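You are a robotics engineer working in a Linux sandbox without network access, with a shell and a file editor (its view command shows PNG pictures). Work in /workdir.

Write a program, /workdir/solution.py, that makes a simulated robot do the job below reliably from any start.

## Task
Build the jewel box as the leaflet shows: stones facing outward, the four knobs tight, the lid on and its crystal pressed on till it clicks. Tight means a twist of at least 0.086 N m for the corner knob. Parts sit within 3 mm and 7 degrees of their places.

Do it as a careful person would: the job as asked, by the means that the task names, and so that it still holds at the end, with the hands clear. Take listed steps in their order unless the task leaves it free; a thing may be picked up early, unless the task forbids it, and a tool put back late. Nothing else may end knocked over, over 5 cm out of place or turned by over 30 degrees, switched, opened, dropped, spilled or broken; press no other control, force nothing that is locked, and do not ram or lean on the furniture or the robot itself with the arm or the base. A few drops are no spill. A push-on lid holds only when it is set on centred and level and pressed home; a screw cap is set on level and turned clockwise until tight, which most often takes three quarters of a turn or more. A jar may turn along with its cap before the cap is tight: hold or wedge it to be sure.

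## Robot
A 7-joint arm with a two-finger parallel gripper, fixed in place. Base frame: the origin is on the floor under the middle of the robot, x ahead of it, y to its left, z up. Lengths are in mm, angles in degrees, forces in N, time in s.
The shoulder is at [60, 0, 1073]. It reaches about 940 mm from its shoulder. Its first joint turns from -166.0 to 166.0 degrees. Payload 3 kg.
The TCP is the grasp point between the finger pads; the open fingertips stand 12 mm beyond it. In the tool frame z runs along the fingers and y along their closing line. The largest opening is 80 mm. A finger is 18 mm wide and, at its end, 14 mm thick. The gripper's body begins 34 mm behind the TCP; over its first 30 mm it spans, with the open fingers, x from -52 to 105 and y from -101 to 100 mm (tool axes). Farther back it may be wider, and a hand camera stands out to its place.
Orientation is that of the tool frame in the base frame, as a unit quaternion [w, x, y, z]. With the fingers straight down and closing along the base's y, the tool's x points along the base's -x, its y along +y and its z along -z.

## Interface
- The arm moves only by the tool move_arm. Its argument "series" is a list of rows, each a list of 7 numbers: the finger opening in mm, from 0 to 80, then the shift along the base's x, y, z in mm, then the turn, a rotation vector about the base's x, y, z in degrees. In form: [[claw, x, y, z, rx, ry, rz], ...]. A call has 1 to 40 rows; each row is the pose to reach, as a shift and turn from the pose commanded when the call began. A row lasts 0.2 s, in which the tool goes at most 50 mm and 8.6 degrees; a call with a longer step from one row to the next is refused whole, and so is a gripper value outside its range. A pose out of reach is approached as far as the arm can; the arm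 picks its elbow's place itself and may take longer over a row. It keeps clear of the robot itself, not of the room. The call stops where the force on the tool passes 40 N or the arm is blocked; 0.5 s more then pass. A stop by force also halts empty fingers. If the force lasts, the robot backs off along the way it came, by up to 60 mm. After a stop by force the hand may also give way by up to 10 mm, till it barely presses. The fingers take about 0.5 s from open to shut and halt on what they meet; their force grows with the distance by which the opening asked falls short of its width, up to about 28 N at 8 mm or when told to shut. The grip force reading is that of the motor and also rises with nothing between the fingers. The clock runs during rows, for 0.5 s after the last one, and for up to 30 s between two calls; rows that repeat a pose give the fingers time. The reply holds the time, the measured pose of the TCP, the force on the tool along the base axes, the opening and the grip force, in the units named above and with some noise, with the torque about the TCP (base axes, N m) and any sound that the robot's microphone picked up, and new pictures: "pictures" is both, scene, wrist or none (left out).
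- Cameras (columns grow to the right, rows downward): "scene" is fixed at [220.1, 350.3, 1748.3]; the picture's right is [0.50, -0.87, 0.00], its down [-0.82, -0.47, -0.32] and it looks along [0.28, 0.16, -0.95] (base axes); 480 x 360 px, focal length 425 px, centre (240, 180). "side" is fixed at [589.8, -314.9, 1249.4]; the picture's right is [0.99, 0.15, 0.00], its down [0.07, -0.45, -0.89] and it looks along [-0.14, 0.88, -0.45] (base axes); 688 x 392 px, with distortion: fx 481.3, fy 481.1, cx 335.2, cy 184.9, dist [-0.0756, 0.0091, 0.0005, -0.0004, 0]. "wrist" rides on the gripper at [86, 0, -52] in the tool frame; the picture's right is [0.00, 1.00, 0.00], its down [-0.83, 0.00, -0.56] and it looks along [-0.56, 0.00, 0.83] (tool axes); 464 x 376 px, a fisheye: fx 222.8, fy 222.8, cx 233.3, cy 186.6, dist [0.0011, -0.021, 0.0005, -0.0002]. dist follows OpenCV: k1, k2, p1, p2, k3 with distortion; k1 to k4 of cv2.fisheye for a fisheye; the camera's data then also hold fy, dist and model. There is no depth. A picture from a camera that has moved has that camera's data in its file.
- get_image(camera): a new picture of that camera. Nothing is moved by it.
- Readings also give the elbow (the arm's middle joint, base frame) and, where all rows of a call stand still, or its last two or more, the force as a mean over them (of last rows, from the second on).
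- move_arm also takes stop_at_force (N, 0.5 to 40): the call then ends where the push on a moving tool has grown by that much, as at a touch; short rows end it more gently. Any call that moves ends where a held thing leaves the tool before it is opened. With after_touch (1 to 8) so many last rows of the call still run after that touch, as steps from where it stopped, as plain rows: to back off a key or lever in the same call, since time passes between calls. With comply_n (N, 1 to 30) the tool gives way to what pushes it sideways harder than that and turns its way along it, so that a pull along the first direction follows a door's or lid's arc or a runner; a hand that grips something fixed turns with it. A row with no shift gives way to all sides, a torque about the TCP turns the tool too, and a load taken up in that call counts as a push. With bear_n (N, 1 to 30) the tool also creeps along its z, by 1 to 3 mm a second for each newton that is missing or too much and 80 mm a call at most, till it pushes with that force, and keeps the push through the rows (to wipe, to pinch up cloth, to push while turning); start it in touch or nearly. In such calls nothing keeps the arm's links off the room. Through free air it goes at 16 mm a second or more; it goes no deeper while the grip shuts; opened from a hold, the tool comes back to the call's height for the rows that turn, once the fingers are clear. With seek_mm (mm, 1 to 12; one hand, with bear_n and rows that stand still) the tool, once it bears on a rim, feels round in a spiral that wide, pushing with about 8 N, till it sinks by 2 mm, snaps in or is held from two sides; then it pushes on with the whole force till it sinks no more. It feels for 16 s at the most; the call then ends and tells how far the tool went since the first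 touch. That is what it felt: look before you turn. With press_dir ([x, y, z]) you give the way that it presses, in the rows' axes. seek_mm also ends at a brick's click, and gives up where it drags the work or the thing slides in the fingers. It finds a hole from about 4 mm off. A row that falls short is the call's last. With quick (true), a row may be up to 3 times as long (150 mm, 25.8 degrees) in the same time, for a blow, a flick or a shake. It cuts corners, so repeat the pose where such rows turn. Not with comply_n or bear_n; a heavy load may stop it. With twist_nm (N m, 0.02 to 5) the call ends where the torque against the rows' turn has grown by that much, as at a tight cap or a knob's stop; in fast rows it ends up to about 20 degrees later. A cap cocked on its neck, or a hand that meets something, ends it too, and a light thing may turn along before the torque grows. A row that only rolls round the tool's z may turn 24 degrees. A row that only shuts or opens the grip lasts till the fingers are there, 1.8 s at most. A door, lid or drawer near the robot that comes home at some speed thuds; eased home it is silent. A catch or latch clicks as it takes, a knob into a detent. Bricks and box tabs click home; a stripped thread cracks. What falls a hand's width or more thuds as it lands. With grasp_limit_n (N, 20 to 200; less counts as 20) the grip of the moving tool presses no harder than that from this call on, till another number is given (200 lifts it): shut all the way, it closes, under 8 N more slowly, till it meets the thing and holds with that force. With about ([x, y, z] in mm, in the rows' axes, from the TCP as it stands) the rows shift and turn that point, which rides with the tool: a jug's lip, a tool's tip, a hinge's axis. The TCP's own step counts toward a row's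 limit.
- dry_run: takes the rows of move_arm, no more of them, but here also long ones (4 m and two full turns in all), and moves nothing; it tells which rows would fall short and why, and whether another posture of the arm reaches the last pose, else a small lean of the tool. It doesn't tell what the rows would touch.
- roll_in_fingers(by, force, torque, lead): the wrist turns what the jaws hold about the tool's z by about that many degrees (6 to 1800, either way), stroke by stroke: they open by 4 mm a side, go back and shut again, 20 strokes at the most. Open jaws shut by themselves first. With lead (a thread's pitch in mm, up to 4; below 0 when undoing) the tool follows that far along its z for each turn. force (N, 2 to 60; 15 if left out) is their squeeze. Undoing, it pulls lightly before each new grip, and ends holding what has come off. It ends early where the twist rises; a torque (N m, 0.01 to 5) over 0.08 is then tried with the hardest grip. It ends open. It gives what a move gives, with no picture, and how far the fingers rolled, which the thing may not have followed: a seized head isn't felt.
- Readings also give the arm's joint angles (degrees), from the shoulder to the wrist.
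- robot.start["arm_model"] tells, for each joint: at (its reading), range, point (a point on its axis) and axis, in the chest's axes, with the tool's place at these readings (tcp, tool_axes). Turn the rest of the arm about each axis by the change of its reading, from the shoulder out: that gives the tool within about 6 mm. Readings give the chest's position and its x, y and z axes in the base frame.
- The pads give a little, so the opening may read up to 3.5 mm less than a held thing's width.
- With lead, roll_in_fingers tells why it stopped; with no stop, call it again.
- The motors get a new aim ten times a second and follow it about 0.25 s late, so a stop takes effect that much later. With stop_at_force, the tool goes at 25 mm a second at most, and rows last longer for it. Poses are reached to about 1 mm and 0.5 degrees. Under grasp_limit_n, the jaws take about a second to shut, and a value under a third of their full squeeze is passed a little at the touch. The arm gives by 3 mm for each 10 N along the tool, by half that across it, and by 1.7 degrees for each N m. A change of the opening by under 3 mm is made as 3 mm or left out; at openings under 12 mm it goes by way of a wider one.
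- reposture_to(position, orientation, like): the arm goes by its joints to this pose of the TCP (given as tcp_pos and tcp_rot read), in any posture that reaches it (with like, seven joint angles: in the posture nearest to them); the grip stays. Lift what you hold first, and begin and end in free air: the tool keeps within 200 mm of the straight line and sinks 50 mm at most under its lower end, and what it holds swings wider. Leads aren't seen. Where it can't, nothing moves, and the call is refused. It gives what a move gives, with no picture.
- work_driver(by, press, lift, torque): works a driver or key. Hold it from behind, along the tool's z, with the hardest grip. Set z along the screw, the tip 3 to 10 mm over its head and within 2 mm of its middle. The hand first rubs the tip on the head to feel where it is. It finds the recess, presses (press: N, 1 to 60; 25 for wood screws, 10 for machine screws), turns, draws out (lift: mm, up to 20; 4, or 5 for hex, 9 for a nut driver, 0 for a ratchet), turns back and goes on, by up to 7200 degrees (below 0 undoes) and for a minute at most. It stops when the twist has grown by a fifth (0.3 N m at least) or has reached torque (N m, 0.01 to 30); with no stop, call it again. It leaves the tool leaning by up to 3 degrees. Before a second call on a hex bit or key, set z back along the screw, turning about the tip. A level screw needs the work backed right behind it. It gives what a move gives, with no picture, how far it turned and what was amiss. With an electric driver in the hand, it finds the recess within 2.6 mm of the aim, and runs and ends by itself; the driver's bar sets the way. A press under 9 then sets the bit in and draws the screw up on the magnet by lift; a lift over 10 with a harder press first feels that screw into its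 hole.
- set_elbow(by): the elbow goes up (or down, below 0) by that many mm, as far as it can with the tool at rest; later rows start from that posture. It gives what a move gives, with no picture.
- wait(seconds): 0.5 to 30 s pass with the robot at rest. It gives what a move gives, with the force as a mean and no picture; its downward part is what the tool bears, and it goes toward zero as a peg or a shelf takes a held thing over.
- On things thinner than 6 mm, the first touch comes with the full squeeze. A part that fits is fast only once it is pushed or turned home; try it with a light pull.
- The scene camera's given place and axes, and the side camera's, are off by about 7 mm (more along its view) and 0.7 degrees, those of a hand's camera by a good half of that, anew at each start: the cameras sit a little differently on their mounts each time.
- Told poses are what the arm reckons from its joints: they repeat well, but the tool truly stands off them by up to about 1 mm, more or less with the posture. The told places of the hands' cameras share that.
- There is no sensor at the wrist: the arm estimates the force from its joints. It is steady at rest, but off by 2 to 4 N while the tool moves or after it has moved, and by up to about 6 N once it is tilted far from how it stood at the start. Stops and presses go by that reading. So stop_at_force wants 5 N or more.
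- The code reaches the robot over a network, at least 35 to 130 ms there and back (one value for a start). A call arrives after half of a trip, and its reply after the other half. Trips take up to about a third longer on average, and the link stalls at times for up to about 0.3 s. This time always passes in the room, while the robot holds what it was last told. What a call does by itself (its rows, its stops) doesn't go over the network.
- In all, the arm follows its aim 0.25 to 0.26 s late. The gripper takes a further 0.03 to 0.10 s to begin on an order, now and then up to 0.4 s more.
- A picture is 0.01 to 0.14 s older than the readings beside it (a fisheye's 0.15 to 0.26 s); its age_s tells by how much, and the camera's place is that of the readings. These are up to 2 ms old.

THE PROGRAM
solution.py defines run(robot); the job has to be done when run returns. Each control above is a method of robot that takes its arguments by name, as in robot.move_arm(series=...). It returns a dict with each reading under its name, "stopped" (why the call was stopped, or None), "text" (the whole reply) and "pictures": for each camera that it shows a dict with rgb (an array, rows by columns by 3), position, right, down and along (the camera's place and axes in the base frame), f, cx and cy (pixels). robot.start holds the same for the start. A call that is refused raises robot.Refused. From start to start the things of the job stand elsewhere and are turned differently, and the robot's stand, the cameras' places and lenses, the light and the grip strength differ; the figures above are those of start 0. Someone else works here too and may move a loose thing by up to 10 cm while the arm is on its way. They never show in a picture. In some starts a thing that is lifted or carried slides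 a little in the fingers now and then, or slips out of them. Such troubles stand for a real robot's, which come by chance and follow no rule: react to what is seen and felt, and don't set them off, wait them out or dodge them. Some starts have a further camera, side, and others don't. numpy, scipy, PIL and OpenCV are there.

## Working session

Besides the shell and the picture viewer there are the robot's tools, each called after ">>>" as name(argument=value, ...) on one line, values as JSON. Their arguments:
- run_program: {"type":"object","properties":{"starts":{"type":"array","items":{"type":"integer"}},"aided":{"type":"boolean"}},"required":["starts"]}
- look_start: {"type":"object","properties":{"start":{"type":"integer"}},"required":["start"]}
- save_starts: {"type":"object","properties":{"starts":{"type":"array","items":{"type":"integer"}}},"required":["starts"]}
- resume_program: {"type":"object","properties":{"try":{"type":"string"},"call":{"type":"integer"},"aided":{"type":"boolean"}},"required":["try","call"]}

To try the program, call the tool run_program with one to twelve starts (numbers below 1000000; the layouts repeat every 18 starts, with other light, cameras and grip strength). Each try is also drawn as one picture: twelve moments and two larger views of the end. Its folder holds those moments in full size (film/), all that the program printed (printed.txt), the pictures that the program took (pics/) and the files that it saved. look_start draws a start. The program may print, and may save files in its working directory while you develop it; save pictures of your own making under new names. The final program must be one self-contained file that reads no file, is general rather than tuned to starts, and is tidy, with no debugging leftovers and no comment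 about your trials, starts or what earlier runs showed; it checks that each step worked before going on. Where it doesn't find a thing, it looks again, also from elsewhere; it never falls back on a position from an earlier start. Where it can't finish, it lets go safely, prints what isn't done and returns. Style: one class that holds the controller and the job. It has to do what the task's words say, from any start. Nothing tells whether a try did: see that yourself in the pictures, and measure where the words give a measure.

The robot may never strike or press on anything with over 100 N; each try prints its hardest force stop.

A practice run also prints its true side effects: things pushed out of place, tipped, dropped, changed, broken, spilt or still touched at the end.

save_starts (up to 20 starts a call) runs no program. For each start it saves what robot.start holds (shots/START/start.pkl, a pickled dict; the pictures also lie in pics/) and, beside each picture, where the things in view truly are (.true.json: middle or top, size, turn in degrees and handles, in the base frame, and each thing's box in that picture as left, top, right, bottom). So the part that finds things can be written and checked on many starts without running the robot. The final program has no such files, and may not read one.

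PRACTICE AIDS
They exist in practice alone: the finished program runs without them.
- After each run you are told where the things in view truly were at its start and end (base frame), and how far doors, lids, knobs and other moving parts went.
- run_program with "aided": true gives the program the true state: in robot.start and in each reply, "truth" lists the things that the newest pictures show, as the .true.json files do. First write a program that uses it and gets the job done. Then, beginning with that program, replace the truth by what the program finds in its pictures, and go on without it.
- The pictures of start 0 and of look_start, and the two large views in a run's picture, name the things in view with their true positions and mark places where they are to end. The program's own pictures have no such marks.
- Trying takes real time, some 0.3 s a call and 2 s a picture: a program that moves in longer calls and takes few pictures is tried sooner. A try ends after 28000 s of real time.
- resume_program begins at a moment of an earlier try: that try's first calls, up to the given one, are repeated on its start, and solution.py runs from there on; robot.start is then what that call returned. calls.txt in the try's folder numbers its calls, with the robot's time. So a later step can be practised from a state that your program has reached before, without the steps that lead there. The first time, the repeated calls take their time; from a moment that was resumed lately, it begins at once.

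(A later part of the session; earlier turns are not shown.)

```bash
cd /workdir && sed -n 280,570p src/f_builder.py
```

```text
        part.pose, part.score, yaw = found.pose, found.score, 0
        if part.kind == "post" and tilt(part) < 25:
            yaw = groove_turn(part, scene)
        elif part.kind.endswith("panel") and tilt(part) < 25:
            yaw = stones_turn(part, scene)
        part.pose = part.pose @ turn(Z, yaw or 0)
        for rack in racks_for(part.kind, self.mat):
            if distance(rack, part.pose) < 4 and tilt(part) < 3:
                self.mat.pose = shift(*(part.pose - rack)[:2, 3]) @ self.mat.pose
        return yaw is not None

    def box_at(self, T, scene):
        """The base with all that is mounted on it, fitted to a scene from a rough pose, with its likeness as score."""
        box = joined(self.base, self.mounted)
        box.pose = rested("base", T, self.mat)
        fit(box, scene.views, scene.known, LEVEL, (9, 7, 5, 4, 3, 2))
        box.score = likeness(box, scene)
        return box

    def place_base(self, T):
        self.base.pose = T
        for part in self.mounted:
            part.pose = T @ part.seat

    def check_base(self, views, trust):
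        """Whether the base stands where it did; if so, its pose is moved by the trusted share to where it is seen."""
        scene = make_scene(views, self.others(self.base, *self.mounted))
        box = joined(self.base, self.mounted)
        scores = []
        for aside in (shift(), shift(x=8), shift(x=-8), shift(y=8), shift(y=-8), turn(Z, 10), turn(Z, -10)):
            box.pose = self.base.pose @ aside
            scores.append(likeness(box, scene))
        seen = make_thing("base", self.base.pose)
        edges = fit(seen, views, self.others(self.base), (2, 2, 0.01, 0.01, 0.01, 1), (5, 3, 2, 2))
        self.note("base", scores[0], max(scores[1:]), edges, difference(seen.pose, self.base.pose)[[0, 1, 5]])
        too_dark = edges < 0.17
        if scores[0] < (max(0.5, *scores) if too_dark else max(0.28, max(scores) - 0.03)):
            return False
        if not too_dark:
            if distance(seen.pose, self.base.pose) > 3:
                return False
            self.place_base(nudged(self.base.pose, trust * difference(seen.pose, self.base.pose)))
        return True

    def find_base(self):
        """Finds the base again after it has been moved."""
        for attempt in range(3):
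            views = self.survey(attempt - 1) if attempt else self.look_round(self.base)
            scene = make_scene(views, self.others(self.base, *self.mounted))
            rim_level = make_thing("mat", raised(self.mat.pose, FLOOR + POST_HEIGHT))
            guesses = search("base", scene, self.mat, count=2) + search("frame", scene, rim_level, count=2)
            boxes = [self.box_at(T @ turn(Z, yaw), scene) for T in [self.base.pose, *guesses] for yaw in (0, 180)]
            box = max(boxes, key=lambda box: box.score + 0.01 * (box.pose[:3, 0] @ self.base.pose[:3, 0]))
            if box.score > 0.4:
                self.place_base(box.pose)
                if self.check_base(self.look_round(self.base), 1):
                    return
        raise Setback("the base is not to be found")

    def measure_base(self):
        """Takes the base's pose afresh from all sides if it may have been jolted; after a bump, from high up first."""
        if self.bumped:
            self.take_stock(0)
        if self.jolted or self.bumped:
            views = self.look_round(self.base, 4)
            if not all(self.check_base(views, 1) for _ in range(2)):
                self.find_base()
        self.jolted = self.bumped = False

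    def take_stock(self, round_number):
        """Surveys the table, forgets the loose parts that are no longer where they were, and finds missing ones."""
        views = self.survey(round_number)
        if not self.check_base(views, 0):
            self.find_base()
        for part in self.loose:
            scene = make_scene(views, self.others(part))
            if part is not self.held and exposure(part, scene) > 0.3 and likeness(part, scene) < 0.2:
                self.forget(part)
        self.find_parts(views)

    def forget(self, part):
        self.parts = [other for other in self.parts if other is not part]

    def fetch(self, kind):
        """A loose part of the kind, freshly measured from close by."""
        for round_number in range(4):
            loose = [part for part in self.loose if part.kind == kind]
            if loose:
                part = min(loose, key=lambda p: (not is_over(p, self.base), p.snags, tilt(p) > 20,
                                                 distance(p.pose, self.base.pose)))
                if any(self.remeasure(part, self.look_round(part, 3, turned + 35 * part.snags)) for turned in (0, 50)):
                    return part
                self.forget(part)
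            self.take_stock(round_number)
        raise Setback(f"no {kind} is to be found")

    def note(self, *words):
        pass

    # ------------------------------------------------------------ handling

    def effort(self, world, T, opening):
        """A cost for having the hand at a pose; infinite where it is out of reach or would touch something."""
        if any(np.abs(np.delete(difference(T, U), 2)).max() < 4 for U in self.failed):
            return np.inf
        gap = room(world, T, opening, 1.0)
        postures = [joints_for(self.arm, U) for U in (T, raised(T, 70))] if gap >= 1.0 else [None]
        if any(joints is None for joints in postures):
            return np.inf
        return max(map(strain, postures)) + 2 * max(0, 4 - gap) + 0.1 * (8 - gap)

    def plan_install(self, part, target):
        """The grasp and the part's pose at its seat that are easiest together, or None."""
        width, best = WIDTHS[part.kind], (np.inf, None)
        source = make_world(self.mat, self.others())
        goal = make_world(self.mat, self.others(part))
        for G, cost in sorted(grasps(part.kind), key=lambda option: option[1]):
            if cost < best[0]:
                cost += self.effort(source, part.pose @ G, gape(part, G))
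            for T in equal_turns(part.kind):
                if cost < best[0] and (total := cost + self.effort(goal, target @ T @ G, width + 9)) < best[0]:
                    best = total, (G, T)
        self.note("plan", best[0])
        return best[1]

    def free_spots(self, part):
        """Points of the mat for setting the part down, the roomiest first."""
        cloud = make_world(self.mat, self.others(part)).cloud[::3]
        half = MAT_SIZE / 2 - 20
        spots = apply(self.mat.pose, lattice(spaced(-half[0], half[0], 10), spaced(-half[1], half[1], 10), [0]))
        gaps = [cKDTree(cloud[cloud[:, 2] > self.mat.pose[2, 3] + height, :2]).query(spots[:, :2])[0] for height in (2, 30)]
        reach = np.linalg.norm((spots - self.arm.points[0])[:, :2], axis=1)
        merit = np.minimum(gaps[0], 50) + np.minimum(gaps[1], 130) / 2 - np.maximum(np.abs(reach - 560) - 110, 0) / 2
        chosen = []
        for k in np.argsort(-merit):
            if gaps[0][k] > 19 and len(chosen) < 24 and all(np.linalg.norm(spots[k] - spot) > 30 for spot in chosen):
                chosen.append(spots[k])
        return chosen

    def free_places(self, part, turned, spots, world, cost=0):
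        """Poses, with costs, in which the part can be set down when it is turned like that over the origin."""
        axes, outline = bounds(part, turned)
        for (rank, spot), yaw in itertools.product(enumerate(spots), range(0, 360, 30)):
            if clearance(world, raised(flat(*spot, yaw) @ axes, 6), outline, 8) > 6.5:
                yield flat(*spot, yaw) @ turned, cost + rank / 5

    def free_racks(self, plate, turned):
        """The same for the empty racks, which take a plate that is turned upright; a longer one holds it by one end."""
        standing = [part for part in self.parts if part is not plate or tilt(plate) < 20]
        places = []
        for kind in PLATES:
            spare = (SHAPES[kind].size - plate.shape.size)[:2] / 2
            for T in racks_for(kind, self.mat):
                if min(spare) >= 0 and all(distance(T, part.pose) > 30 for part in standing):
                    for x, yaw in itertools.product({side * max(spare[0] - 1.5, 0) for side in (1, -1)}, (0, 180)):
                        places.append((T @ shift(x) @ turn(Z, yaw - bearing(turned[:3, 0])) @ turned, abs(x) / 4))
        return sorted(places, key=lambda place: place[1])

    def shifts(self, part, options, bound):
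        """Ways to take the part and set it down again that cost less than bound(): the cost and both tool poses."""
        source, goal = make_world(self.mat, self.others()), make_world(self.mat, self.others(part))
        spots, tried = self.free_spots(part), []
        for T, swing, cost in sorted(options, key=lambda option: option[2]):
            if cost >= bound() or tried.count(swing == 0) > 10 or (turned := swung(part, T, swing)) is None:
                continue
            if (cost := cost + self.effort(source, T, gape(part, T))) < bound():
                tried.append(swing == 0)
                racks = self.free_racks(part, turned) if part.kind in PLATES and turned[2, 2] > 0.9 else []
                upright = 20 * (part.kind in PLATES and abs(turned[2, 2]) > 0.9)  # on its thin foot it falls easily
                for place, more in itertools.chain(racks, self.free_places(part, turned, spots, goal, upright)):
                    U = place @ inverse(part.pose) @ T
                    if cost + more >= bound():
                        break
                    if (total := cost + more + self.effort(goal, U, span(part, T) + 9)) < bound():
                        yield total, T, U

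    def stranded(self, part, T):
        """Whether the part, left lying at the pose, could not be swung up from there."""
        before, part.pose = part.pose, T
        way = next(self.shifts(part, [option for option in regrasps(part, self.mat) if option[1]], lambda: 22), None)
        part.pose = before
        return way is None

    def plan_regrasp(self, part):
        """The tool's poses for taking the part and for setting it down, better turned or better placed; or None."""
        best, checked = (np.inf, None), {}
        for cost, T, U in self.shifts(part, regrasps(part, self.mat), lambda: best[0]):
            after = U @ inverse(T) @ part.pose
            if after[2, 2] < 0.5 and (part.kind not in GEMS or abs(after[2, 2] - part.pose[2, 2]) < 0.05):
                key = after.round(1).tobytes()
                if key not in checked and len(checked) < 150:
                    checked[key] = self.stranded(part, after)
                cost += 15 * checked.get(key, True)
            best = min(best, (cost, (T, U)), key=lambda plan: plan[0])
        self.note("regrasp", best[0], tilt(part), best[1] and [angle_between(T[:3, 2], -Z) for T in best[1]], len(checked))
        return best[1]

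    def pick(self, part, T):
        """Takes the part with the tool at the pose, and lifts it clear of its neighbours."""
        self.width = span(part, T)
        self.hover(T, max(top_of(part) + 30 - T[2, 3], 30), gape(part, T), pictures="wrist")
        scene = make_scene([self.view()], self.others(part))
        check = scored(part.kind, part.pose, scene, (2, 2, 0.01, 0.01, 0.01, 2), (4, 3, 2))
        self.note("pre", check.score, exposure(part, scene), difference(check.pose, part.pose)[[0, 1, 5]])
        confirmed = self.missed is not None and distance(self.missed, part.pose) < 3
        if not confirmed and exposure(part, scene) > 0.6 and (check.score < 0.2 or distance(check.pose, part.pose) > 3):
            self.missed = part.pose
            raise Setback(f"the {part.kind} is no longer where it was seen")
        by_edges = part.kind in PLATES and self.width > 20  # of a flat plate, the tips only get hold right on the ground
        if self.feel(raised(T, -4), 6) if by_edges else self.feel(T, 10):
            if distance(self.tool, T) > 5:
                self.failed.append(T)
                raise Setback(f"the fingers met something on the way to the {part.kind}")
            self.rise(0.5)
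        self.set_fingers(0)
        self.note("shut", self.reply["opening"], self.width, self.tool[2, 3] - T[2, 3])
        if self.reply["opening"] < EMPTY or abs(self.reply["opening"] - self.width) > 3.5:
            self.failed.append(T)
            raise Setback(f"the fingers did not close properly on the {part.kind}")
        along = (inverse(self.tool) @ T)[:3, 3] * [part.kind in ("post", "frame", *PLATES), 0, 1]
        self.held, self.grip, self.way_back = part, shift(*along) @ inverse(T) @ part.pose, T
        self.lift()

    def lift(self):
        self.go(glide(self.aim, raised(self.aim, 20), step=7) + glide(raised(self.aim, 20), raised(self.aim, 70), step=20))

    def measure_slide(self, least=1, most=21):
        """Corrects the grip by how far the held part has slid down between the pads, as the last picture shows it."""
        part, scene = self.held, self.grip_scene()
        drops = np.r_[0, np.arange(least, min(most, top_of(part) - lowest_point(self.tool, 0) - 1) + 0.5)]
        scores = np.array([scored(part.kind, raised(part.pose, -drop), scene).score for drop in drops])
        self.note("grip", drops[scores.argmax()], scores[0], scores.max())
        if scores.max() > scores[0] + 0.04:
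            self.correct_grip(raised(part.pose, -drops[scores.argmax()]))

    def grip_scene(self):
        """The last picture, as a scene in which to find the held part."""
        view = self.view()
        view.hand = view.hand[:1]
        return make_scene([view], self.others())

    def correct_grip(self, T):
        self.held.pose, self.grip = T, inverse(self.tool) @ T

    def let_go(self):
        part, self.held = self.held, None
        self.set_fingers(self.width + 9)
        self.rise(max(top_of(part) + 35 - self.aim[2, 3], 35))

    def set_down(self, T):
        """Sets the held part down with the tool at the pose, or higher where it touches sooner."""
        self.hover(T, 70 if T is self.way_back else 45)
        target, racks = T @ self.grip, [rack for kind in PLATES for rack in racks_for(kind, self.mat)]
        if self.held.kind in PLATES and tilt(self.held) < 20 and any(distance(target, rack) < 18 for rack in racks):
            self.insert(target, lambda gap: gap <= SEATED)
        else:
            self.feel(raised(T, -1), 6)
        self.let_go()

    def open_place(self):
        """The tool's pose for standing the held part on the open mat."""
        part, world = self.held, make_world(self.mat, self.others())
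        places = [(cost + self.effort(world, U @ inverse(self.grip), self.width + 9), U @ inverse(self.grip))
                  for U, cost in self.free_places(part, np.eye(4), self.free_spots(part)[:8], world)]
        cost, T = min(places, key=lambda place: place[0], default=(np.inf, None))
        return T if cost < np.inf else self.way_back

    def takable(self, part, *left_out):
        world = make_world(self.mat, self.others(*left_out))
        return any(self.effort(world, T, gape(part, T)) < np.inf for T, _, _ in regrasps(part, self.mat))

    def plan_drag(self, part):
        """The tool's pose with a shut fingertip on the part, and the shift that brings the part into the open; or None."""
        world, (axes, outline) = make_world(self.mat, self.others(part)), bounds(part, part.pose)
        holds = [T for T, swing, _ in regrasps(part, self.mat) if not swing]
        holds, steps = holds[::len(holds) // 40 | 1], []
        perch = next((by for by in (1.5, 5, 9) if clearance(world, raised(axes, by), outline) >= 0), 14)
        for way in range(0, 360, 30):
            for length in range(10, 91, 10):
                step = turn(Z, way) @ shift(x=length) @ turn(Z, -way)
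                if (clearance(world, raised(step @ axes, perch), outline) < 0
                        or ground(self.mat, apply(step, middle(part))) != ground(self.mat, middle(part))):
                    break
                if length % 30 == 0:
                    ways = sum(self.effort(world, step @ T, gape(part, T) + 6) < np.inf for T in holds)
                    steps += [(length / 30 - min(ways, 8), step)] if ways else []
        touches = [(T, cost + self.effort(world, T, 0)) for T, cost in fingertip_poses(part)]
        touches = [(T, cost) for T, cost in touches if cost < np.inf]
        plans = [(cost + more + max(self.effort(world, U, 0) for U in glide(T, step @ T, count=3)), T, step)
                 for more, step in steps for T, cost in touches]
        cost, *plan = min(plans, key=lambda plan: plan[0], default=[np.inf])
```

```bash
cd /workdir && cat src/e_job.py; cat src/d_arm.py
```

```text
# ---------------------------------------------------------------- the job

STEPS = ([("post", flat(x, y, FLOOR, 180 + 90 * k)) for k, (x, y) in enumerate(RODS)]
         + [("long panel", flat(0, -41, FLOOR, 0)), ("long panel", flat(0, 41, FLOOR, 180)),
            ("short panel", flat(56, 0, FLOOR, 90)), ("short panel", flat(-56, 0, FLOOR, -90)),
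            ("long divider", flat(0, 0, FLOOR, 0)), ("short divider", flat(0, 0, FLOOR, 90)),
            ("frame", flat(0, 0, FLOOR + POST_HEIGHT, 0))]
         + [("knob", flat(x, y, FRAME_TOP, 0)) for x, y in RODS]
         + [("lid", flat(0, 0, FRAME_TOP - 4, 0)), ("crystal", flat(0, 0, FRAME_TOP + 17, 0))])
SEARCH_ORDER = ["base", "frame", "lid", *PLATES, "post", *GEMS]
SURVEYS = [[(-240, -120, 240, 90), (0, -40, 240, 90), (240, -70, 240, 90), (200, 20, 220, 170), (-200, 20, 220, 10),
            (20, -80, 220, 265)],
           [(-300, 10, 200, 110), (-110, 20, 200, 70), (110, 20, 200, 110), (330, 10, 200, 70), (300, -130, 200, 180),
            (60, -150, 200, 200), (-60, -150, 200, -20), (-280, -130, 200, 0)]]

WIDTHS = {"post": 20, "long panel": 4, "short panel": 4, "long divider": 3, "short divider": 3, "frame": 19.5,
          "knob": 18.6, "lid": 17.5, "crystal": 21.3}
PITCHES = (0, -14, -29, 14, 27, 38, 47)  # the hand's leans that still let it reach down to the table
PAD = 3.5  # from the TCP to the middle of the pads, along the fingers
EMPTY = 1.2  # shut fingers that read less hold nothing
SEATED = 2.5  # a part that stops no farther over its seat is down
PROBED = 3.3  # the same for a part whose top is felt with the fingertips
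SLID = (8.5, 27.0)  # a plate that stops this far over its seat most likely hangs lower in the fingers than it did
ASIDES = [(0, 0), (0, 1.4), (0, -1.4), (1.4, 0), (-1.4, 0), (1.8, 1.8), (-1.8, -1.8), (1.8, -1.8), (-1.8, 1.8)]
RIDE = 6.0  # how far over its seat a knob stands before its thread takes
ENTERED = {"knob": 7.4, "crystal": 5.0}  # over its seat, for a gem whose hole has found the rod or pin
PITCH = 1.0  # of the knobs' thread
KNOB_TWIST = 0.12  # N m, well over the 0.086 that counts as tight
ATTEMPTS = 10


def landed(part, gap):
    """Whether a part that stops that far over its seat may be let go without further trying."""
    if "panel" in part.kind:
        return gap < SLID[1]
    return gap <= ENTERED.get(part.kind, SEATED) or part.kind in PLATES and not part.snags and SLID[0] < gap < SLID[1]


def pinch(point, heading, pitch=0.0):
    """The tool's pose with the middle of the pads at the point."""
    return tool_pose(point, heading, pitch) @ shift(z=-PAD)


def grasps(kind):
    """Tool poses in the axes of an upright part, each with a cost; deep, central and straight is cheapest."""
    if kind == "frame":
        rails = [((x, y, 3.5), heading, abs(x) / 4) for x, y, heading in lattice((0, -24, 24), (41.25, -41.25), (0, 180))]
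        rails += [((x, y, 3.5), heading, 3 + abs(y) / 4)
                  for y, x, heading in lattice((0, -14, 14), (56.25, -56.25), (90, -90))]
        return [(raised(pinch(point, heading, pitch), by + abs(pitch) / 12), cost + by + abs(pitch) / 3)
                for point, heading, cost in rails for by, pitch in lattice((0, 5.5), (0, -20, 20))]
    if kind in GEMS:
        return [(pinch((0, 0, 11.5), heading), 0) for heading in range(0, 360, 15)]
    if kind == "lid":
        return [(pinch((0, 0, 19 + abs(pitch) / 12), heading, pitch), abs(pitch) / 6)
                for heading, pitch in lattice(range(0, 360, 15), [0, -12, 12, -22, 22, 32])]
    if kind == "post":
        options = lattice([0], [17, 12], range(0, 360, 90), range(-48, 49, 12))
    else:
        options = lattice([0, -14, 14, -24, 24], [16, 11], [0, 180], range(-40, 41, 10))
    top = SHAPES[kind].size[2]
    return [(pinch((x, 0, top - depth), heading, pitch), abs(x) / 10 + abs(pitch) / 6 + (17 - depth) / 4)
            for x, depth, heading, pitch in options]


def span(part, T):
    """How wide the part is between the fingers of a tool at the pose."""
    return WIDTHS[part.kind] if tilt(part) < 20 else float(np.ptp(apply(part.pose, part.shape.points) @ T[:3, 1]))


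def gape(part, T):
    """How far the fingers open to go round the part."""
    return span(part, T) + (10 if part.kind in GEMS else 14)


def lowest_point(T, opening):
    return hand_corners(T, hand_boxes(opening))[:, 2].min()


def righting(axis, T):
    """The turn about the closing line of a tool at the pose that brings the axis upright."""
    return np.degrees(np.arctan2(np.cross(axis, Z) @ T[:3, 1], axis[2]))


def regrasps(part, mat):
    """Ways to take a part that can't go in as it lies: tool pose, turn about the closing line, cost."""
    kind, axis, lean = part.kind, part.pose[:3, 2], tilt(part)
    if kind not in GEMS and lean < 20:
        return [(part.pose @ G, 0, cost) for G, cost in grasps(kind)]
    if kind not in ("post", *GEMS):
        return plate_regrasps(part, mat) if kind in PLATES else []
    first = bearing(axis if 20 < lean < 170 else mat.pose[:3, 0])
    if kind in GEMS:
        holds = [(heading, along, 0, abs(along) / 3) for heading in range(0, 360, 10) for along in (0, -4, 4)]
        holds += [(heading, 0, cant, 8) for heading in range(0, 360, 15) for cant in (-10, 10)]
    else:
        holds = [(heading, along, 0, (14 - along) / 3) for heading in (0, 180) for along in (14, 0, -12)]
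        holds += [(heading, 0, 0, 6) for heading in (90, 270)]
    options = []
    for (heading, along, cant, cost), pitch in itertools.product(holds, PITCHES):
        ahead = turn(Z, first + heading * (kind in GEMS))[:3, 0]
        T = pinch(middle(part) + along * ahead + Z * (kind in GEMS), first + heading, pitch) @ turn(X, cant)
        lowest = lowest_point(T, gape(part, T))
        under = float(ground(mat, middle(part)))
        for lift in {max(0, level + 1.5 - lowest) for level in (under, mat.pose[2, 3], under + 12 * (kind == "post"))}:
            if lift < (12 if kind == "post" else 8):
                askew = abs(wrap(heading, 90)) / 10 * (20 < lean < 170)
                options.append((raised(T, lift), 0, cost + lift + 25 * (lean > 20) + abs(pitch) / 10 + askew))
                if not cant and (lean > 170 or lean > 20 and heading % 180 == 0):
                    options += [(raised(T, lift), swing, cost + lift + more) for swing, more in swings(part, T, pitch)]
    return options


def swings(part, T, pitch):
    """Turns about the closing line that stand a part up, or lay a knob that is on its head on its side; with costs."""
    lean, needed = tilt(part), righting(part.pose[:3, 2], T)
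    if part.kind == "post":
        return [(needed, 0)]
    wanted = np.array([1, -1] if lean > 170 else [np.sign(needed)]) * (abs(needed) - 85 * (lean > 104))
    possible = np.clip(wanted, min(PITCHES) - pitch, max(PITCHES) - pitch)
    return [(swing, missing / 2) for swing, missing in zip(possible, np.abs(wanted - possible)) if missing < 26]


def plate_regrasps(plate, mat):
    """A fallen plate is taken by two edges and stood up; one on end is taken by its faces and set upright."""
    (length, _, height), (along, _, up) = plate.shape.size, plate.pose[:3, :3].T
    floor = apply(plate.pose, plate.shape.points)[:, 2].min()
    options = []
    if abs(along[2]) > 0.7:
        end = along * np.sign(along[2])
        for heading, pitch, inset in lattice((0, 180), (*PITCHES, -45, -58, 60, 70, 78), (13, 24)):
            T = pinch(middle(plate) + (length / 2 - inset) * end + (height / 2 - 14) * up, bearing(up) + heading, pitch)
            options.append((T, righting(up, T), inset / 8 + abs(pitch + righting(up, T)) / 12))
    else:
        ends = [(side * along, length, height) for side in (1, -1)] + [(side * up, height, length) for side in (1, -1)]
        holds = lattice((0, 180), PITCHES, (13, 24, 35, 46))
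        for (end, long, wide), (heading, pitch, inset) in itertools.product(ends, holds):
            if inset < long / 2 + 2 and wide < 72 and end[2] > -0.7:
                T = pinch(middle(plate) + (long / 2 - inset) * end, bearing(end) + heading, pitch)
                T = raised(T, floor - lowest_point(T, wide + 14))
                for lift in {0, np.clip(mat.pose[2, 3] - floor, 0, top_of(plate) - floor - 3)}:
                    cost = inset / 8 + abs(pitch) / 6 + 3 * lift + 6 * (wide > long)
                    options += [(raised(T, lift), swing, cost + 25 * (swing == 0)) for swing in (righting(end, T), 0)]
    return [(T, swing, cost) for T, swing, cost in options if angle_between((T @ turn(Y, swing))[:3, 2], -Z) < 80]


def swung(part, T, swing):
    """The part's pose over the origin after it is taken at T, swung and lowered; None if the hand is in the way."""
    grip = inverse(T) @ part.pose
    turned = T @ turn(Y, swing) @ grip
    if part.kind not in GEMS or not swing and tilt(part) < 20:
        turned = levelled(turned)
    turned = shift(*-apply(turned, part.shape.middle)) @ turned
    turned = raised(turned, -apply(turned, part.shape.points)[:, 2].min())
    fall = max(0, 1 - lowest_point(turned @ inverse(grip), gape(part, T)))
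    return raised(turned, fall) if fall < (5 if part.kind not in PLATES else 1.5) else None


def fingertip_poses(part):
    """Tool poses, with costs, in which the lowest edge of the shut fingers lies on the part's top."""
    spots = [(0, -41), (0, 41), (-56, 0), (56, 0)] if part.kind == "frame" else [(0, 0)]
    tops = [(*apply(part.pose, part.shape.middle + (x, y, 0))[:2], top_of(part)) for x, y in spots]
    return [(tool_pose(top, heading, pitch) @ shift(9 * np.sign(pitch), 0, -12), abs(pitch) / 3)
            for top in tops for heading, pitch in lattice(range(0, 360, 20), (0, -20, 20, 38))]


def bounds(part, T):
    """Level axes for the part at the pose, and the box round it in these."""
    points = apply(inverse(levelled(T)) @ T, part.shape.points)
    return levelled(T), np.array([[points.min(0), points.max(0)]])


def head_toward(part, direction):
    """The pose of a post or plate, whose head and foot look alike, with its head on the side of the direction."""
    pivot = unit(X + Y) if part.kind == "post" else Y
    return part.pose if part.pose[:3, 2] @ direction >= 0 else part.pose @ shift(z=part.shape.size[2]) @ turn(pivot, 180)


def equal_turns(kind):
    """Turns about its own upright axis after which a part is the same."""
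    step = 45 if kind in GEMS else 360 if kind == "post" or "panel" in kind else 180
    return [turn(Z, yaw) for yaw in range(0, 360, step)]


# ---------------------------------------------------------------- kinematics

def reported_pose(reply):
    return pose(reply["tcp_pos"], Rotation.from_quat(np.roll(reply["tcp_rot"], -1)).as_matrix())


def make_arm(start):
    model = start["arm_model"]
    chest = pose(start["chest position"], np.array(start["chest axes"]).T)
    axes = unit(np.array(model["axis"]) @ chest[:3, :3].T)
    cross = np.array([np.cross(np.eye(3), a) for a in axes])
    return Record(at=np.array(model["at"]), limits=np.array(model["range"]), axes=axes, cross=cross,
                  points=apply(chest, model["point"]), tool=reported_pose(start))


def forward(arm, joints):
    """The tool's pose, and each joint's point and axis."""
    angles = np.radians(joints - arm.at)[:, None, None]
    turns = np.eye(3) + np.sin(angles) * arm.cross + (1 - np.cos(angles)) * (arm.cross @ arm.cross)
    R, t, points, axes = np.eye(3), np.zeros(3), [], []
    for spin, point, axis in zip(turns, arm.points, arm.axes):
        points.append(R @ point + t)
        axes.append(R @ axis)
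        R = R @ spin
        t = points[-1] - R @ point
    return pose(t, R) @ arm.tool, np.array(points), np.array(axes)


def heading_of(T):
    return bearing(-aligned(T, Z, -Z)[:3, 0])


def joints_for(arm, T, caution=1.0):
    """Joint angles that reach the pose with the elbow up and some room to every limit, or None."""
    azimuth = bearing(T[:3, 3] - 150 * T[:3, 2] - arm.points[0])
    joints = np.array([azimuth, 10, 0, 115, 0, 55, wrap(azimuth - heading_of(T))])
    for trial in range(30):
        now, points, axes = forward(arm, joints)
        error = difference(T, now) * [1, 1, 1, 4, 4, 4]
        if np.linalg.norm(error) < 0.5:
            break
        moving = [0, 1, 3, 4, 5, 6] if trial < 15 else list(range(7))  # round a straight wrist, the elbow has to give
        slopes = np.hstack([np.radians(np.cross(axes, now[:3, 3] - points)), 4 * axes])[moving]
        step = np.linalg.solve(slopes @ slopes.T + 0.02 * np.eye(len(moving)), slopes @ error)
        joints[moving] += step * min(1, 25 / np.abs(step).max())
    else:
        return None
    joints[6] = arm.limits[6].mean() + wrap(joints[6] - arm.limits[6].mean())
    low, high = arm.limits.T + caution * np.array([[8, 8, 8, 32, 35, 15, 15], [-8, -8, -8, -5, -35, -8, -15]])
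    return joints if ((low < joints) & (joints < high)).all() else None


def strain(joints):
    """A cost for postures near the joints' ends or near a straight wrist; about 1 is still harmless."""
    beyond = [(55 - joints[3]) / 10, (joints[3] - 160) / 4, (abs(joints[4]) - 60) / 25, (15 - joints[5]) / 10,
              (5 - joints[5]) / 4, (abs(joints[6] + 45) - 90) / 30]
    return float(np.maximum(beyond, 0).sum())


def winding(joints):
    """Roughly the tool's heading, with the whole turns that the joints have made."""
    return joints[0] + np.cos(np.radians(joints[1])) * joints[2] - np.cos(np.radians(joints[5])) * joints[4] - joints[6]


def glide(start, end, roll=None, step=45.0, count=None):
    """Poses from start to end, each at most a row apart; roll picks the way round about the fingers' axis."""
    leans = [rotvec(T @ inverse(aligned(T, Z, -Z))) for T in (start, end)]
    first = heading_of(start)
    swing = wrap(heading_of(end) - first)
    if roll is not None:
        swing += 360 * round((roll - swing) / 360)
    angle = abs(swing) + np.linalg.norm(leans[1] - leans[0])
    count = count or int(max(1, np.ceil(distance(start, end) / step), np.ceil(angle / 8.3)))
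    return [nudged(tool_pose((1 - t) * start[:3, 3] + t * end[:3, 3], first + t * swing),
                   np.r_[0, 0, 0, (1 - t) * leans[0] + t * leans[1]]) for t in np.arange(1, count + 1) / count]


def make_world(mat, things):
    """Points all over the things, to keep the hand clear of."""
    return Record(mat=mat, cloud=np.vstack([apply(t.pose, t.shape.cloud) for t in (mat, *things)]).astype(np.float32))


def hand_corners(tool, boxes):
    return apply(tool, np.where(lattice((0, 1), (0, 1), (0, 1))[:, None], boxes[:, 1], boxes[:, 0]).reshape(-1, 3))


def clearance(world, tool, boxes, enough=30.0):
    """The least gap between the boxes, given in the tool's axes, and the world."""
    points = hand_corners(tool, boxes)
    near = ((world.cloud > points.min(0) - enough) & (world.cloud < points.max(0) + enough)).all(1)
    local = apply(inverse(tool), world.cloud[near]).T.astype(np.float32)
    gap = min(enough, (points[:, 2] - ground(world.mat, points)).min() + 2)
    for low, high in boxes.astype(np.float32)[..., None]:
        gap = min(gap, np.maximum(low - local, local - high).max(0).min(initial=enough))
    return float(gap)


def room(world, tool, opening, least=0.0):
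    """The hand's least gap to the world at a pose and on the way down to it."""
    gap = np.inf
    for rise in (0, 8, 20, 40, 70):
        gap = min(gap, clearance(world, raised(tool, rise), hand_boxes(opening), 8))
        if gap < least:
            break
    return gap
```

```bash
cd /workdir && cat src/c_with_search.py
```

```text
# ---------------------------------------------------------------- finding things

def brightness(view):
    return np.log(view.raw.mean(2) + 0.05)


def find_mat(views):
    """The dark rectangle on the lighter table, by its outline in the views."""
    cell, best = 12, (-np.inf, None)
    xs, ys = np.arange(-500, 1300, cell), np.arange(-1100, 1100, cell)
    offsets = lattice(*[np.arange(-40, 41) * cell] * 2)
    kernels = {}
    for yaw in range(0, 180, 3):
        out = (np.abs(offsets @ turn(Z, yaw)[:2, :2]) - MAT_SIZE / 2).max(1).reshape(81, 81)
        outer, inner = (out > 0) & (out < 30), (out < 0) & (out > -30)
        kernels[yaw] = np.float32(outer / outer.sum() - inner / inner.sum())
    for z in range(600, 901, 20):
        total, count = 0, 0.2
        for view in views:
            pixels = project(view, lattice(xs, ys, [z])).reshape(len(xs), len(ys), 2)
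            seen = in_picture(view, pixels)
            green = view.raw[..., 1] - view.raw[..., [0, 2]].mean(2)
            light = np.clip((brightness(view) - np.median(brightness(view))) * 2, -1, 1) * ramp(green, -0.01, 0.01)
            total, count = total + sample(light, pixels) * seen, count + seen
        for yaw, kernel in kernels.items():
            score = cv2.filter2D(np.float32(total / count), -1, kernel, borderType=cv2.BORDER_CONSTANT)
            i, j = np.unravel_index(score.argmax(), score.shape)
            if score[i, j] > best[0]:
                best = score[i, j], flat(xs[i], ys[j], z, yaw)
    score, T = best
    return make_thing("mat", T if T[:2, 1] @ T[:2, 3] > 0 else T @ turn(Z, 180)), score


def pattern(view):
    """The small dark and light marks in a view, apart from those on the hand."""
    smooth = cv2.GaussianBlur(brightness(view), (0, 0), 2)
    marks = np.clip(smooth - cv2.GaussianBlur(smooth, (0, 0), 12), -0.4, 0.2)
    return marks * make_scene([view], []).clear[0] if view.hand else marks


def find_leaflet(views, mat):
    """The leaflet behind the mat, by its pattern of dark drawings on white."""
    drawings = [(x, y) for x in (-150, -50, 50, 150) for y in (142, 227)] + [(-150, 56), (-25, 62), (125, 62)]
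    drawings += [(105, 45), (145, 45), (105, 80), (145, 80), (-25, 45)]
    gaps = [(x, y) for x in (-198, -104, -4, 96, 196) for y in (142, 227)] + [(x, 55) for x in (-195, -85, 40, 190)]
    gaps += [(-150, 98), (-75, 30), (25, 30), (65, 30), (-60, 100), (40, 100)]
    marks = apply(turn(X, 60), np.c_[drawings + gaps, np.zeros(len(drawings + gaps))])
    weights = np.r_[np.full(len(drawings), -1 / len(drawings)), np.full(len(gaps), 1 / len(gaps))]
    places = lattice(np.arange(-360, 361, 10), np.arange(150, 331, 6), [-MAT_THICKNESS])
    yaws = np.arange(-24, 25, 3)
    points = apply(mat.pose, np.array([apply(turn(Z, yaw), marks) for yaw in yaws])[:, None] + places[:, None])
    scores = sum(sample(pattern(view), project(view, points)) @ weights for view in views)
    i, j = np.unravel_index(scores.argmax(), scores.shape)
    return make_thing("leaflet", mat.pose @ flat(*places[j], yaws[i]) @ turn(X, 60))


def settle_leaflet(leaflet, views, mat):
    """Moves the leaflet to and fro, and turns it, until the views agree best on its drawings."""
    foot = flat(*leaflet.pose[:2, 3], mat.pose[2, 3] - MAT_THICKNESS, bearing(leaflet.pose[:3, 0]))
    poses = [foot @ flat(0, y, 0, yaw) @ turn(X, 60) for y, yaw in lattice(range(-30, 31, 2), range(-7, 8))]
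    sheet = lattice(range(-190, 191, 10), range(30, 270, 10), [0])
    points = np.array([apply(T, sheet) for T in poses])
    seen = np.array([sample(pattern(view), project(view, points)) for view in views])
    leaflet.pose = poses[(seen.sum(0) ** 2 - (seen ** 2).sum(0)).sum(1).argmax()]


def felt_gains(views, mat):
    """Colour gains that give the mat its usual grey-green."""
    points = apply(mat.pose, lattice(np.arange(-340, 341, 10), np.arange(-120, 121, 10), [0]))
    colours = []
    for view in views:
        pixels = project(view, points)
        colours.append(sample(view.raw, pixels[in_picture(view, pixels) & ~hidden(view, points, [])]))
    colours = np.vstack(colours) + 0.01
    return np.array([0.92, 1, 0.95]) / np.median(colours / colours[:, 1:2], axis=0)


def lying(kind, yaw, height):
    """A part on its side, with its middle at that height over the origin."""
    return flat(0, 0, height, yaw) @ turn(Y, 90) @ shift(*-SHAPES[kind].middle)


def rests(kind):
    """Ways in which a part may rest over a point of the mat, each with the (colour, height) cuts that show it."""
    def standing(period, step, z=0):
        return [flat(0, 0, z, yaw) for yaw in range(0, period, step)]

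    if kind == "post":
        return ([(T, ((GOLD, 10), (GOLD, 28), (GOLD, 44))) for T in standing(90, 30)]
                + [(lying(kind, yaw, z), ((GOLD, z),)) for yaw in range(0, 180, 15) for z in (6, 22)])
    if kind in GEMS:
        colour = SHAPES[kind].solids[0].colour
        return [(shift(z=z - 9), ((colour, z),)) for z in (1, 9)]
    if kind in PLATES:
        colour = SHAPES[kind].solids[0].colour
        fallen = [shift(z=2) @ T @ turn(X, 90) @ shift(*-SHAPES[kind].middle) for T in standing(180, 9)]
        return ([(T, ((colour, 18), (colour, 36))) for T in standing(180, 4)] + [(T, ((colour, 2),)) for T in fallen])
    if kind == "frame":
        return [(T, ((GOLD, z + 5),)) for z in (0, 12) for T in standing(180, 6, z)]
    cuts = ((PURPLE, 7), (GOLD, 18)) if kind == "lid" else ((PINK, 21),)
    return [(T, cuts) for T in standing(180, 6)]


def stencil(thing, colour, height, cell):
    """Weights that reward the colour within a level cut through the thing and penalise it just outside."""
    reach = int((thing.shape.radius + 12) / cell)
    steps = np.arange(-reach, reach + 1) * cell
    points = apply(inverse(thing.pose), lattice(steps, steps, [height]))
    depth = np.max([depth_inside(body, points) for body in thing.shape.solids if body.colour == colour], axis=0)
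    inside = (depth > -0.5).reshape(len(steps), -1)
    gap = ndimage.distance_transform_edt(~inside) * cell
    around = (gap > cell) & (gap <= 12)
    return np.float32(inside / inside.sum() - around / around.sum())


@functools.lru_cache
def stencils(kind, cell):
    return [(T, {cut: stencil(make_thing(kind, T), *cut, cell) for cut in cuts}) for T, cuts in rests(kind)]


def search(kind, scene, mat, near=None, span=130, count=4, cell=3.0):
    """Rough poses where the views agree on the part's colours, best first, near a point or all over the table."""
    if near is None:
        xs, ys = np.arange(-480, 560, cell), np.arange(-290, 290, cell)
    else:
        xs, ys = (c + np.arange(-span, span, cell) for c in apply(inverse(mat.pose), near)[:2])

    @functools.lru_cache
    def layers(colour):
        """For each view, the colour and where it counts: clear of known things, or in front of one of another colour."""
        maps = [view.maps[..., colour] for view in scene.views]
        alike = [ndimage.maximum_filter((known == colour) | (known == WHITE), 9) for known in scene.colours]
        masks = [np.maximum(clear, own * ~same) for clear, own, same in zip(scene.clear, maps, alike)]
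        return [np.dstack([own * mask, mask]) for own, mask in zip(maps, masks)]

    @functools.lru_cache
    def evidence(colour, height):
        points = apply(mat.pose, lattice(xs, ys, [height]))
        total, seen = sum(sample(layer, project(view, points)) for view, layer in zip(scene.views, layers(colour))).T
        return (total / (seen + 0.3)).reshape(len(xs), len(ys)) ** 2

    options = stencils(kind, cell)
    scores = np.array([np.mean([cv2.filter2D(evidence(*cut), -1, kernel, borderType=cv2.BORDER_CONSTANT)
                                for cut, kernel in kernels.items()], axis=0) for _, kernels in options])
    best = scores.max(0)
    peaks = np.argwhere((best == ndimage.maximum_filter(best, 7)) & (best > 0.02))
    peaks = sorted(peaks, key=lambda p: -best[tuple(p)])[:count]
    return [mat.pose @ shift(xs[i], ys[j]) @ options[scores[:, i, j].argmax()][0] for i, j in peaks]


def make_scene(views, known):
    """Views with, for each, the known things and the hand as it should show them, and the pixels clear of them."""
    depths, colours = zip(*(render(view, [*known, *view.hand]) for view in views))
    clear = [view.lit & ~ndimage.maximum_filter(np.isfinite(depth), 5) for view, depth in zip(views, depths)]
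    return Record(views=views, known=known, depths=depths, colours=colours, clear=clear)


def likeness(thing, scene):
    """How well the thing's colours fill its outline in the views without spilling over it, from 0 to 1.

    A colour that a known thing behind it has as well tells nothing.
    """
    hit, area = 0.0, 10.0
    for view, behind, backdrop, clear in zip(scene.views, scene.depths, scene.colours, scene.clear):
        depth, colour = render(view, [thing])
        x, y, w, h = cv2.boundingRect(np.isfinite(depth).view(np.uint8))
        if w:
            window = np.s_[max(y - 6, 0):y + h + 6, max(x - 6, 0):x + w + 6]
            depth, colour, maps = depth[window], colour[window], view.maps[window]
            shown = (depth < behind[window] + 4) & view.lit[window]
            telling = (colour != backdrop[window])[shown]
            weight = np.where(telling & (colour[shown] != WHITE), 1, 0.1)
            around = (cv2.dilate(shown.view(np.uint8), np.ones((11, 11))) > 0) & ~shown & clear[window]
            own = maps[around][:, list({body.colour for body in thing.shape.solids} - {WHITE})]
            hit += (maps[shown, colour[shown]] * telling * (depth[shown] < behind[window][shown] - 4)) @ weight
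            area += weight.sum() + own.max(1, initial=0).sum()
    return float(hit / area)


def exposure(thing, scene):
    """The share of the thing that the most telling of the views shows."""
    points = apply(thing.pose, thing.shape.cloud[::3])
    return max(np.mean(in_picture(view, project(view, points)) & ~hidden(view, points, scene.known)) for view in scene.views)


def gem_poses(kind, centre):
    """A knob or crystal on its foot, its head or any facet, or leaning, each with how unlikely that is."""
    ways = [(0, 360, 0), (180, 360, 0), (90, 15, 0), (118, 20, 0.005), (150, 30, 0.015), (55, 30, 0.007), (25, 45, 0.04)]
    return [(flat(*centre, yaw) @ turn(Y, lean) @ shift(*-SHAPES[kind].middle), doubt)
            for lean, step, doubt in ways for yaw in range(0, 360, step)]


LEVEL, ANY_WAY = (9, 9, 0.01, 0.01, 0.01, 9), (9, 9, 9, 4, 4, 9)
WIDE_REACH = (12, 9, 7, 5, 3, 2, 2)


def levelled(T):
    """The pose after the least turn that brings one of its axes upright."""
    return aligned(T, max(np.vstack([np.eye(3), -np.eye(3)]), key=lambda axis: T[2, :3] @ axis), Z)


def rested(kind, T, mat):
    """The nearest pose in which the part rests level on the mat, the table or the base, or the frame on its bars."""
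    form = SHAPES[kind]
    T = levelled(T @ shift(*form.middle)) @ shift(*-form.middle)
    above = apply(T, form.points)[:, 2].min() - ground(mat, apply(T, form.middle))
    if kind != "base" and mat.base and (np.abs(apply(inverse(mat.base.pose) @ T, form.middle)[:2]) < (68, 53)).all():
        above -= FLOOR + 6 * (np.abs(apply(inverse(mat.base.pose) @ T, form.middle)[:2]) < (46, 38)).all()
    return shift(z=(12 if kind == "frame" and above > 6 else 0) - above) @ T


def best_of(things):
    return max(things, key=lambda thing: thing.score, default=None)


def scored(kind, T, scene, freedom=None, reaches=(7, 5, 4, 3, 2, 2), doubt=0.0):
    """The part fitted to a scene's views from a rough pose, with its likeness less the doubt as score."""
    thing = make_thing(kind, T)
    if freedom:
        fit(thing, scene.views, scene.known, freedom, reaches)
    thing.score, thing.doubt = likeness(thing, scene) - doubt, doubt
    return thing


def refined(kind, T, scene, mat):
    """The part's most likely pose near a rough one; resting level counts as likelier than leaning."""
    if kind in GEMS:
        thing = scored(kind, T, scene, (9, 9, 9, 0.01, 0.01, 0.01))
        for _ in range(2):
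            ways = [scored(kind, U, scene, doubt=doubt) for U, doubt in gem_poses(kind, middle(thing))]
            ways.sort(key=lambda way: -way.score)
            thing = best_of([scored(kind, way.pose, scene, (3, 3, 3, 0.01, 0.01, 3), (3, 2, 2), way.doubt)
                             for way in ways[:4]])
        return thing
    yaws = {"post": (0, 30, 60), "base": (0, 90)}.get(kind, (0,))
    starts = [T @ turn(Z, yaw) for yaw in yaws] if abs(T[2, 2]) > 0.9 else [T]
    level = best_of([scored(kind, rested(kind, U, mat), scene, LEVEL) for U in starts])
    perched = []
    if kind in PLATES:  # the long edges alone may hold the fit beside the plate's true ends
        slid = best_of([scored(kind, level.pose @ shift(x=by), scene) for by in (-21, -14, -7, 7, 14, 21)])
        level = best_of([level, scored(kind, rested(kind, slid.pose, mat), scene, LEVEL, doubt=0.02)])
        perched = [raised(level.pose, by) for by in (6, 13)]
    return best_of([level, *(scored(kind, U, scene, ANY_WAY, doubt=0.025) for U in (level.pose, T, *perched))])


def locate(kind, guesses, scene, mat):
    """The part at the best of the guessed poses, or None where the views show none like it."""
    best = best_of([refined(kind, T, scene, mat) for T in guesses])
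    return best if best and best.score > 0.25 else None


def facing(scene, thing, points, normal):
    """The views that face some points of the thing unhindered, each with the pixels of those points."""
    points, normal = apply(thing.pose, points), thing.pose[:3, :3] @ normal
    for view in scene.views:
        pixels = project(view, points)
        seen = in_picture(view, pixels) & ~hidden(view, points, scene.known)
        if unit(view.eye[:3, 3] - points.mean(0)) @ normal > 0.2 and seen.mean() > 0.7:
            yield view, pixels


def groove_turn(post, scene):
    """By how much to turn an upright post's pose so that its grooves lie toward +x and +y; None if unclear."""
    notches = []
    for yaw in range(0, 360, 90):
        points = apply(flat(0, 0, POST_HEIGHT, yaw), lattice([7.2, 8.4], [-6.2, 0, 6.2], [0]))
        contrasts = []
        for view, pixels in facing(scene, post, points, Z):
            left, centre, right = sample(view.rgb, pixels).reshape(2, 3, 3).mean(0)
            change = min(np.linalg.norm(centre - left), np.linalg.norm(centre - right))
            contrasts.append(change / (np.linalg.norm(left + right) / 2 + 0.05))
        notches.append(np.mean(contrasts or [0]))
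    pairs = np.array(notches) + np.roll(notches, -1)
    return 90 * pairs.argmax() if np.diff(np.sort(pairs))[-1] > 0.1 else None


def stones_turn(panel, scene):
    """By how much to turn a panel's pose so that its pink middle stone faces -y; None if unclear."""
    votes = [-side * (sample(view.maps, pixels)[:, PINK].mean() - 0.25) for side in (-1, 1)
             for view, pixels in facing(scene, panel, lattice([-4, 0, 4], [3 * side], [25, 28, 31]), side * Y)]
    return 180 * (sum(votes) < 0) if abs(sum(votes)) > 0.2 else None


def notch_side(divider, scene):
    """The direction from a divider's foot to its head as its notch shows it; zero if unclear."""
    height, votes = divider.shape.size[2], []
    for side in (-1, 1):
        points = lattice([-6, 0, 6], [1.5 * side], [6, 10, 14, height - 14, height - 10, height - 6])
        for view, pixels in facing(scene, divider, points, side * Y):
            left, centre, right = sample(view.rgb, pixels).reshape(3, 2, 3, 3).mean(2)
            foot, head = np.linalg.norm((left + right) / 2 - centre, axis=1)
            votes.append((head - foot) / (head + foot + 0.05) * (1 if "long" in divider.kind else -1))
    return divider.pose[:3, 2] * np.sign(sum(votes)) * (abs(sum(votes)) > 0.3)
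```

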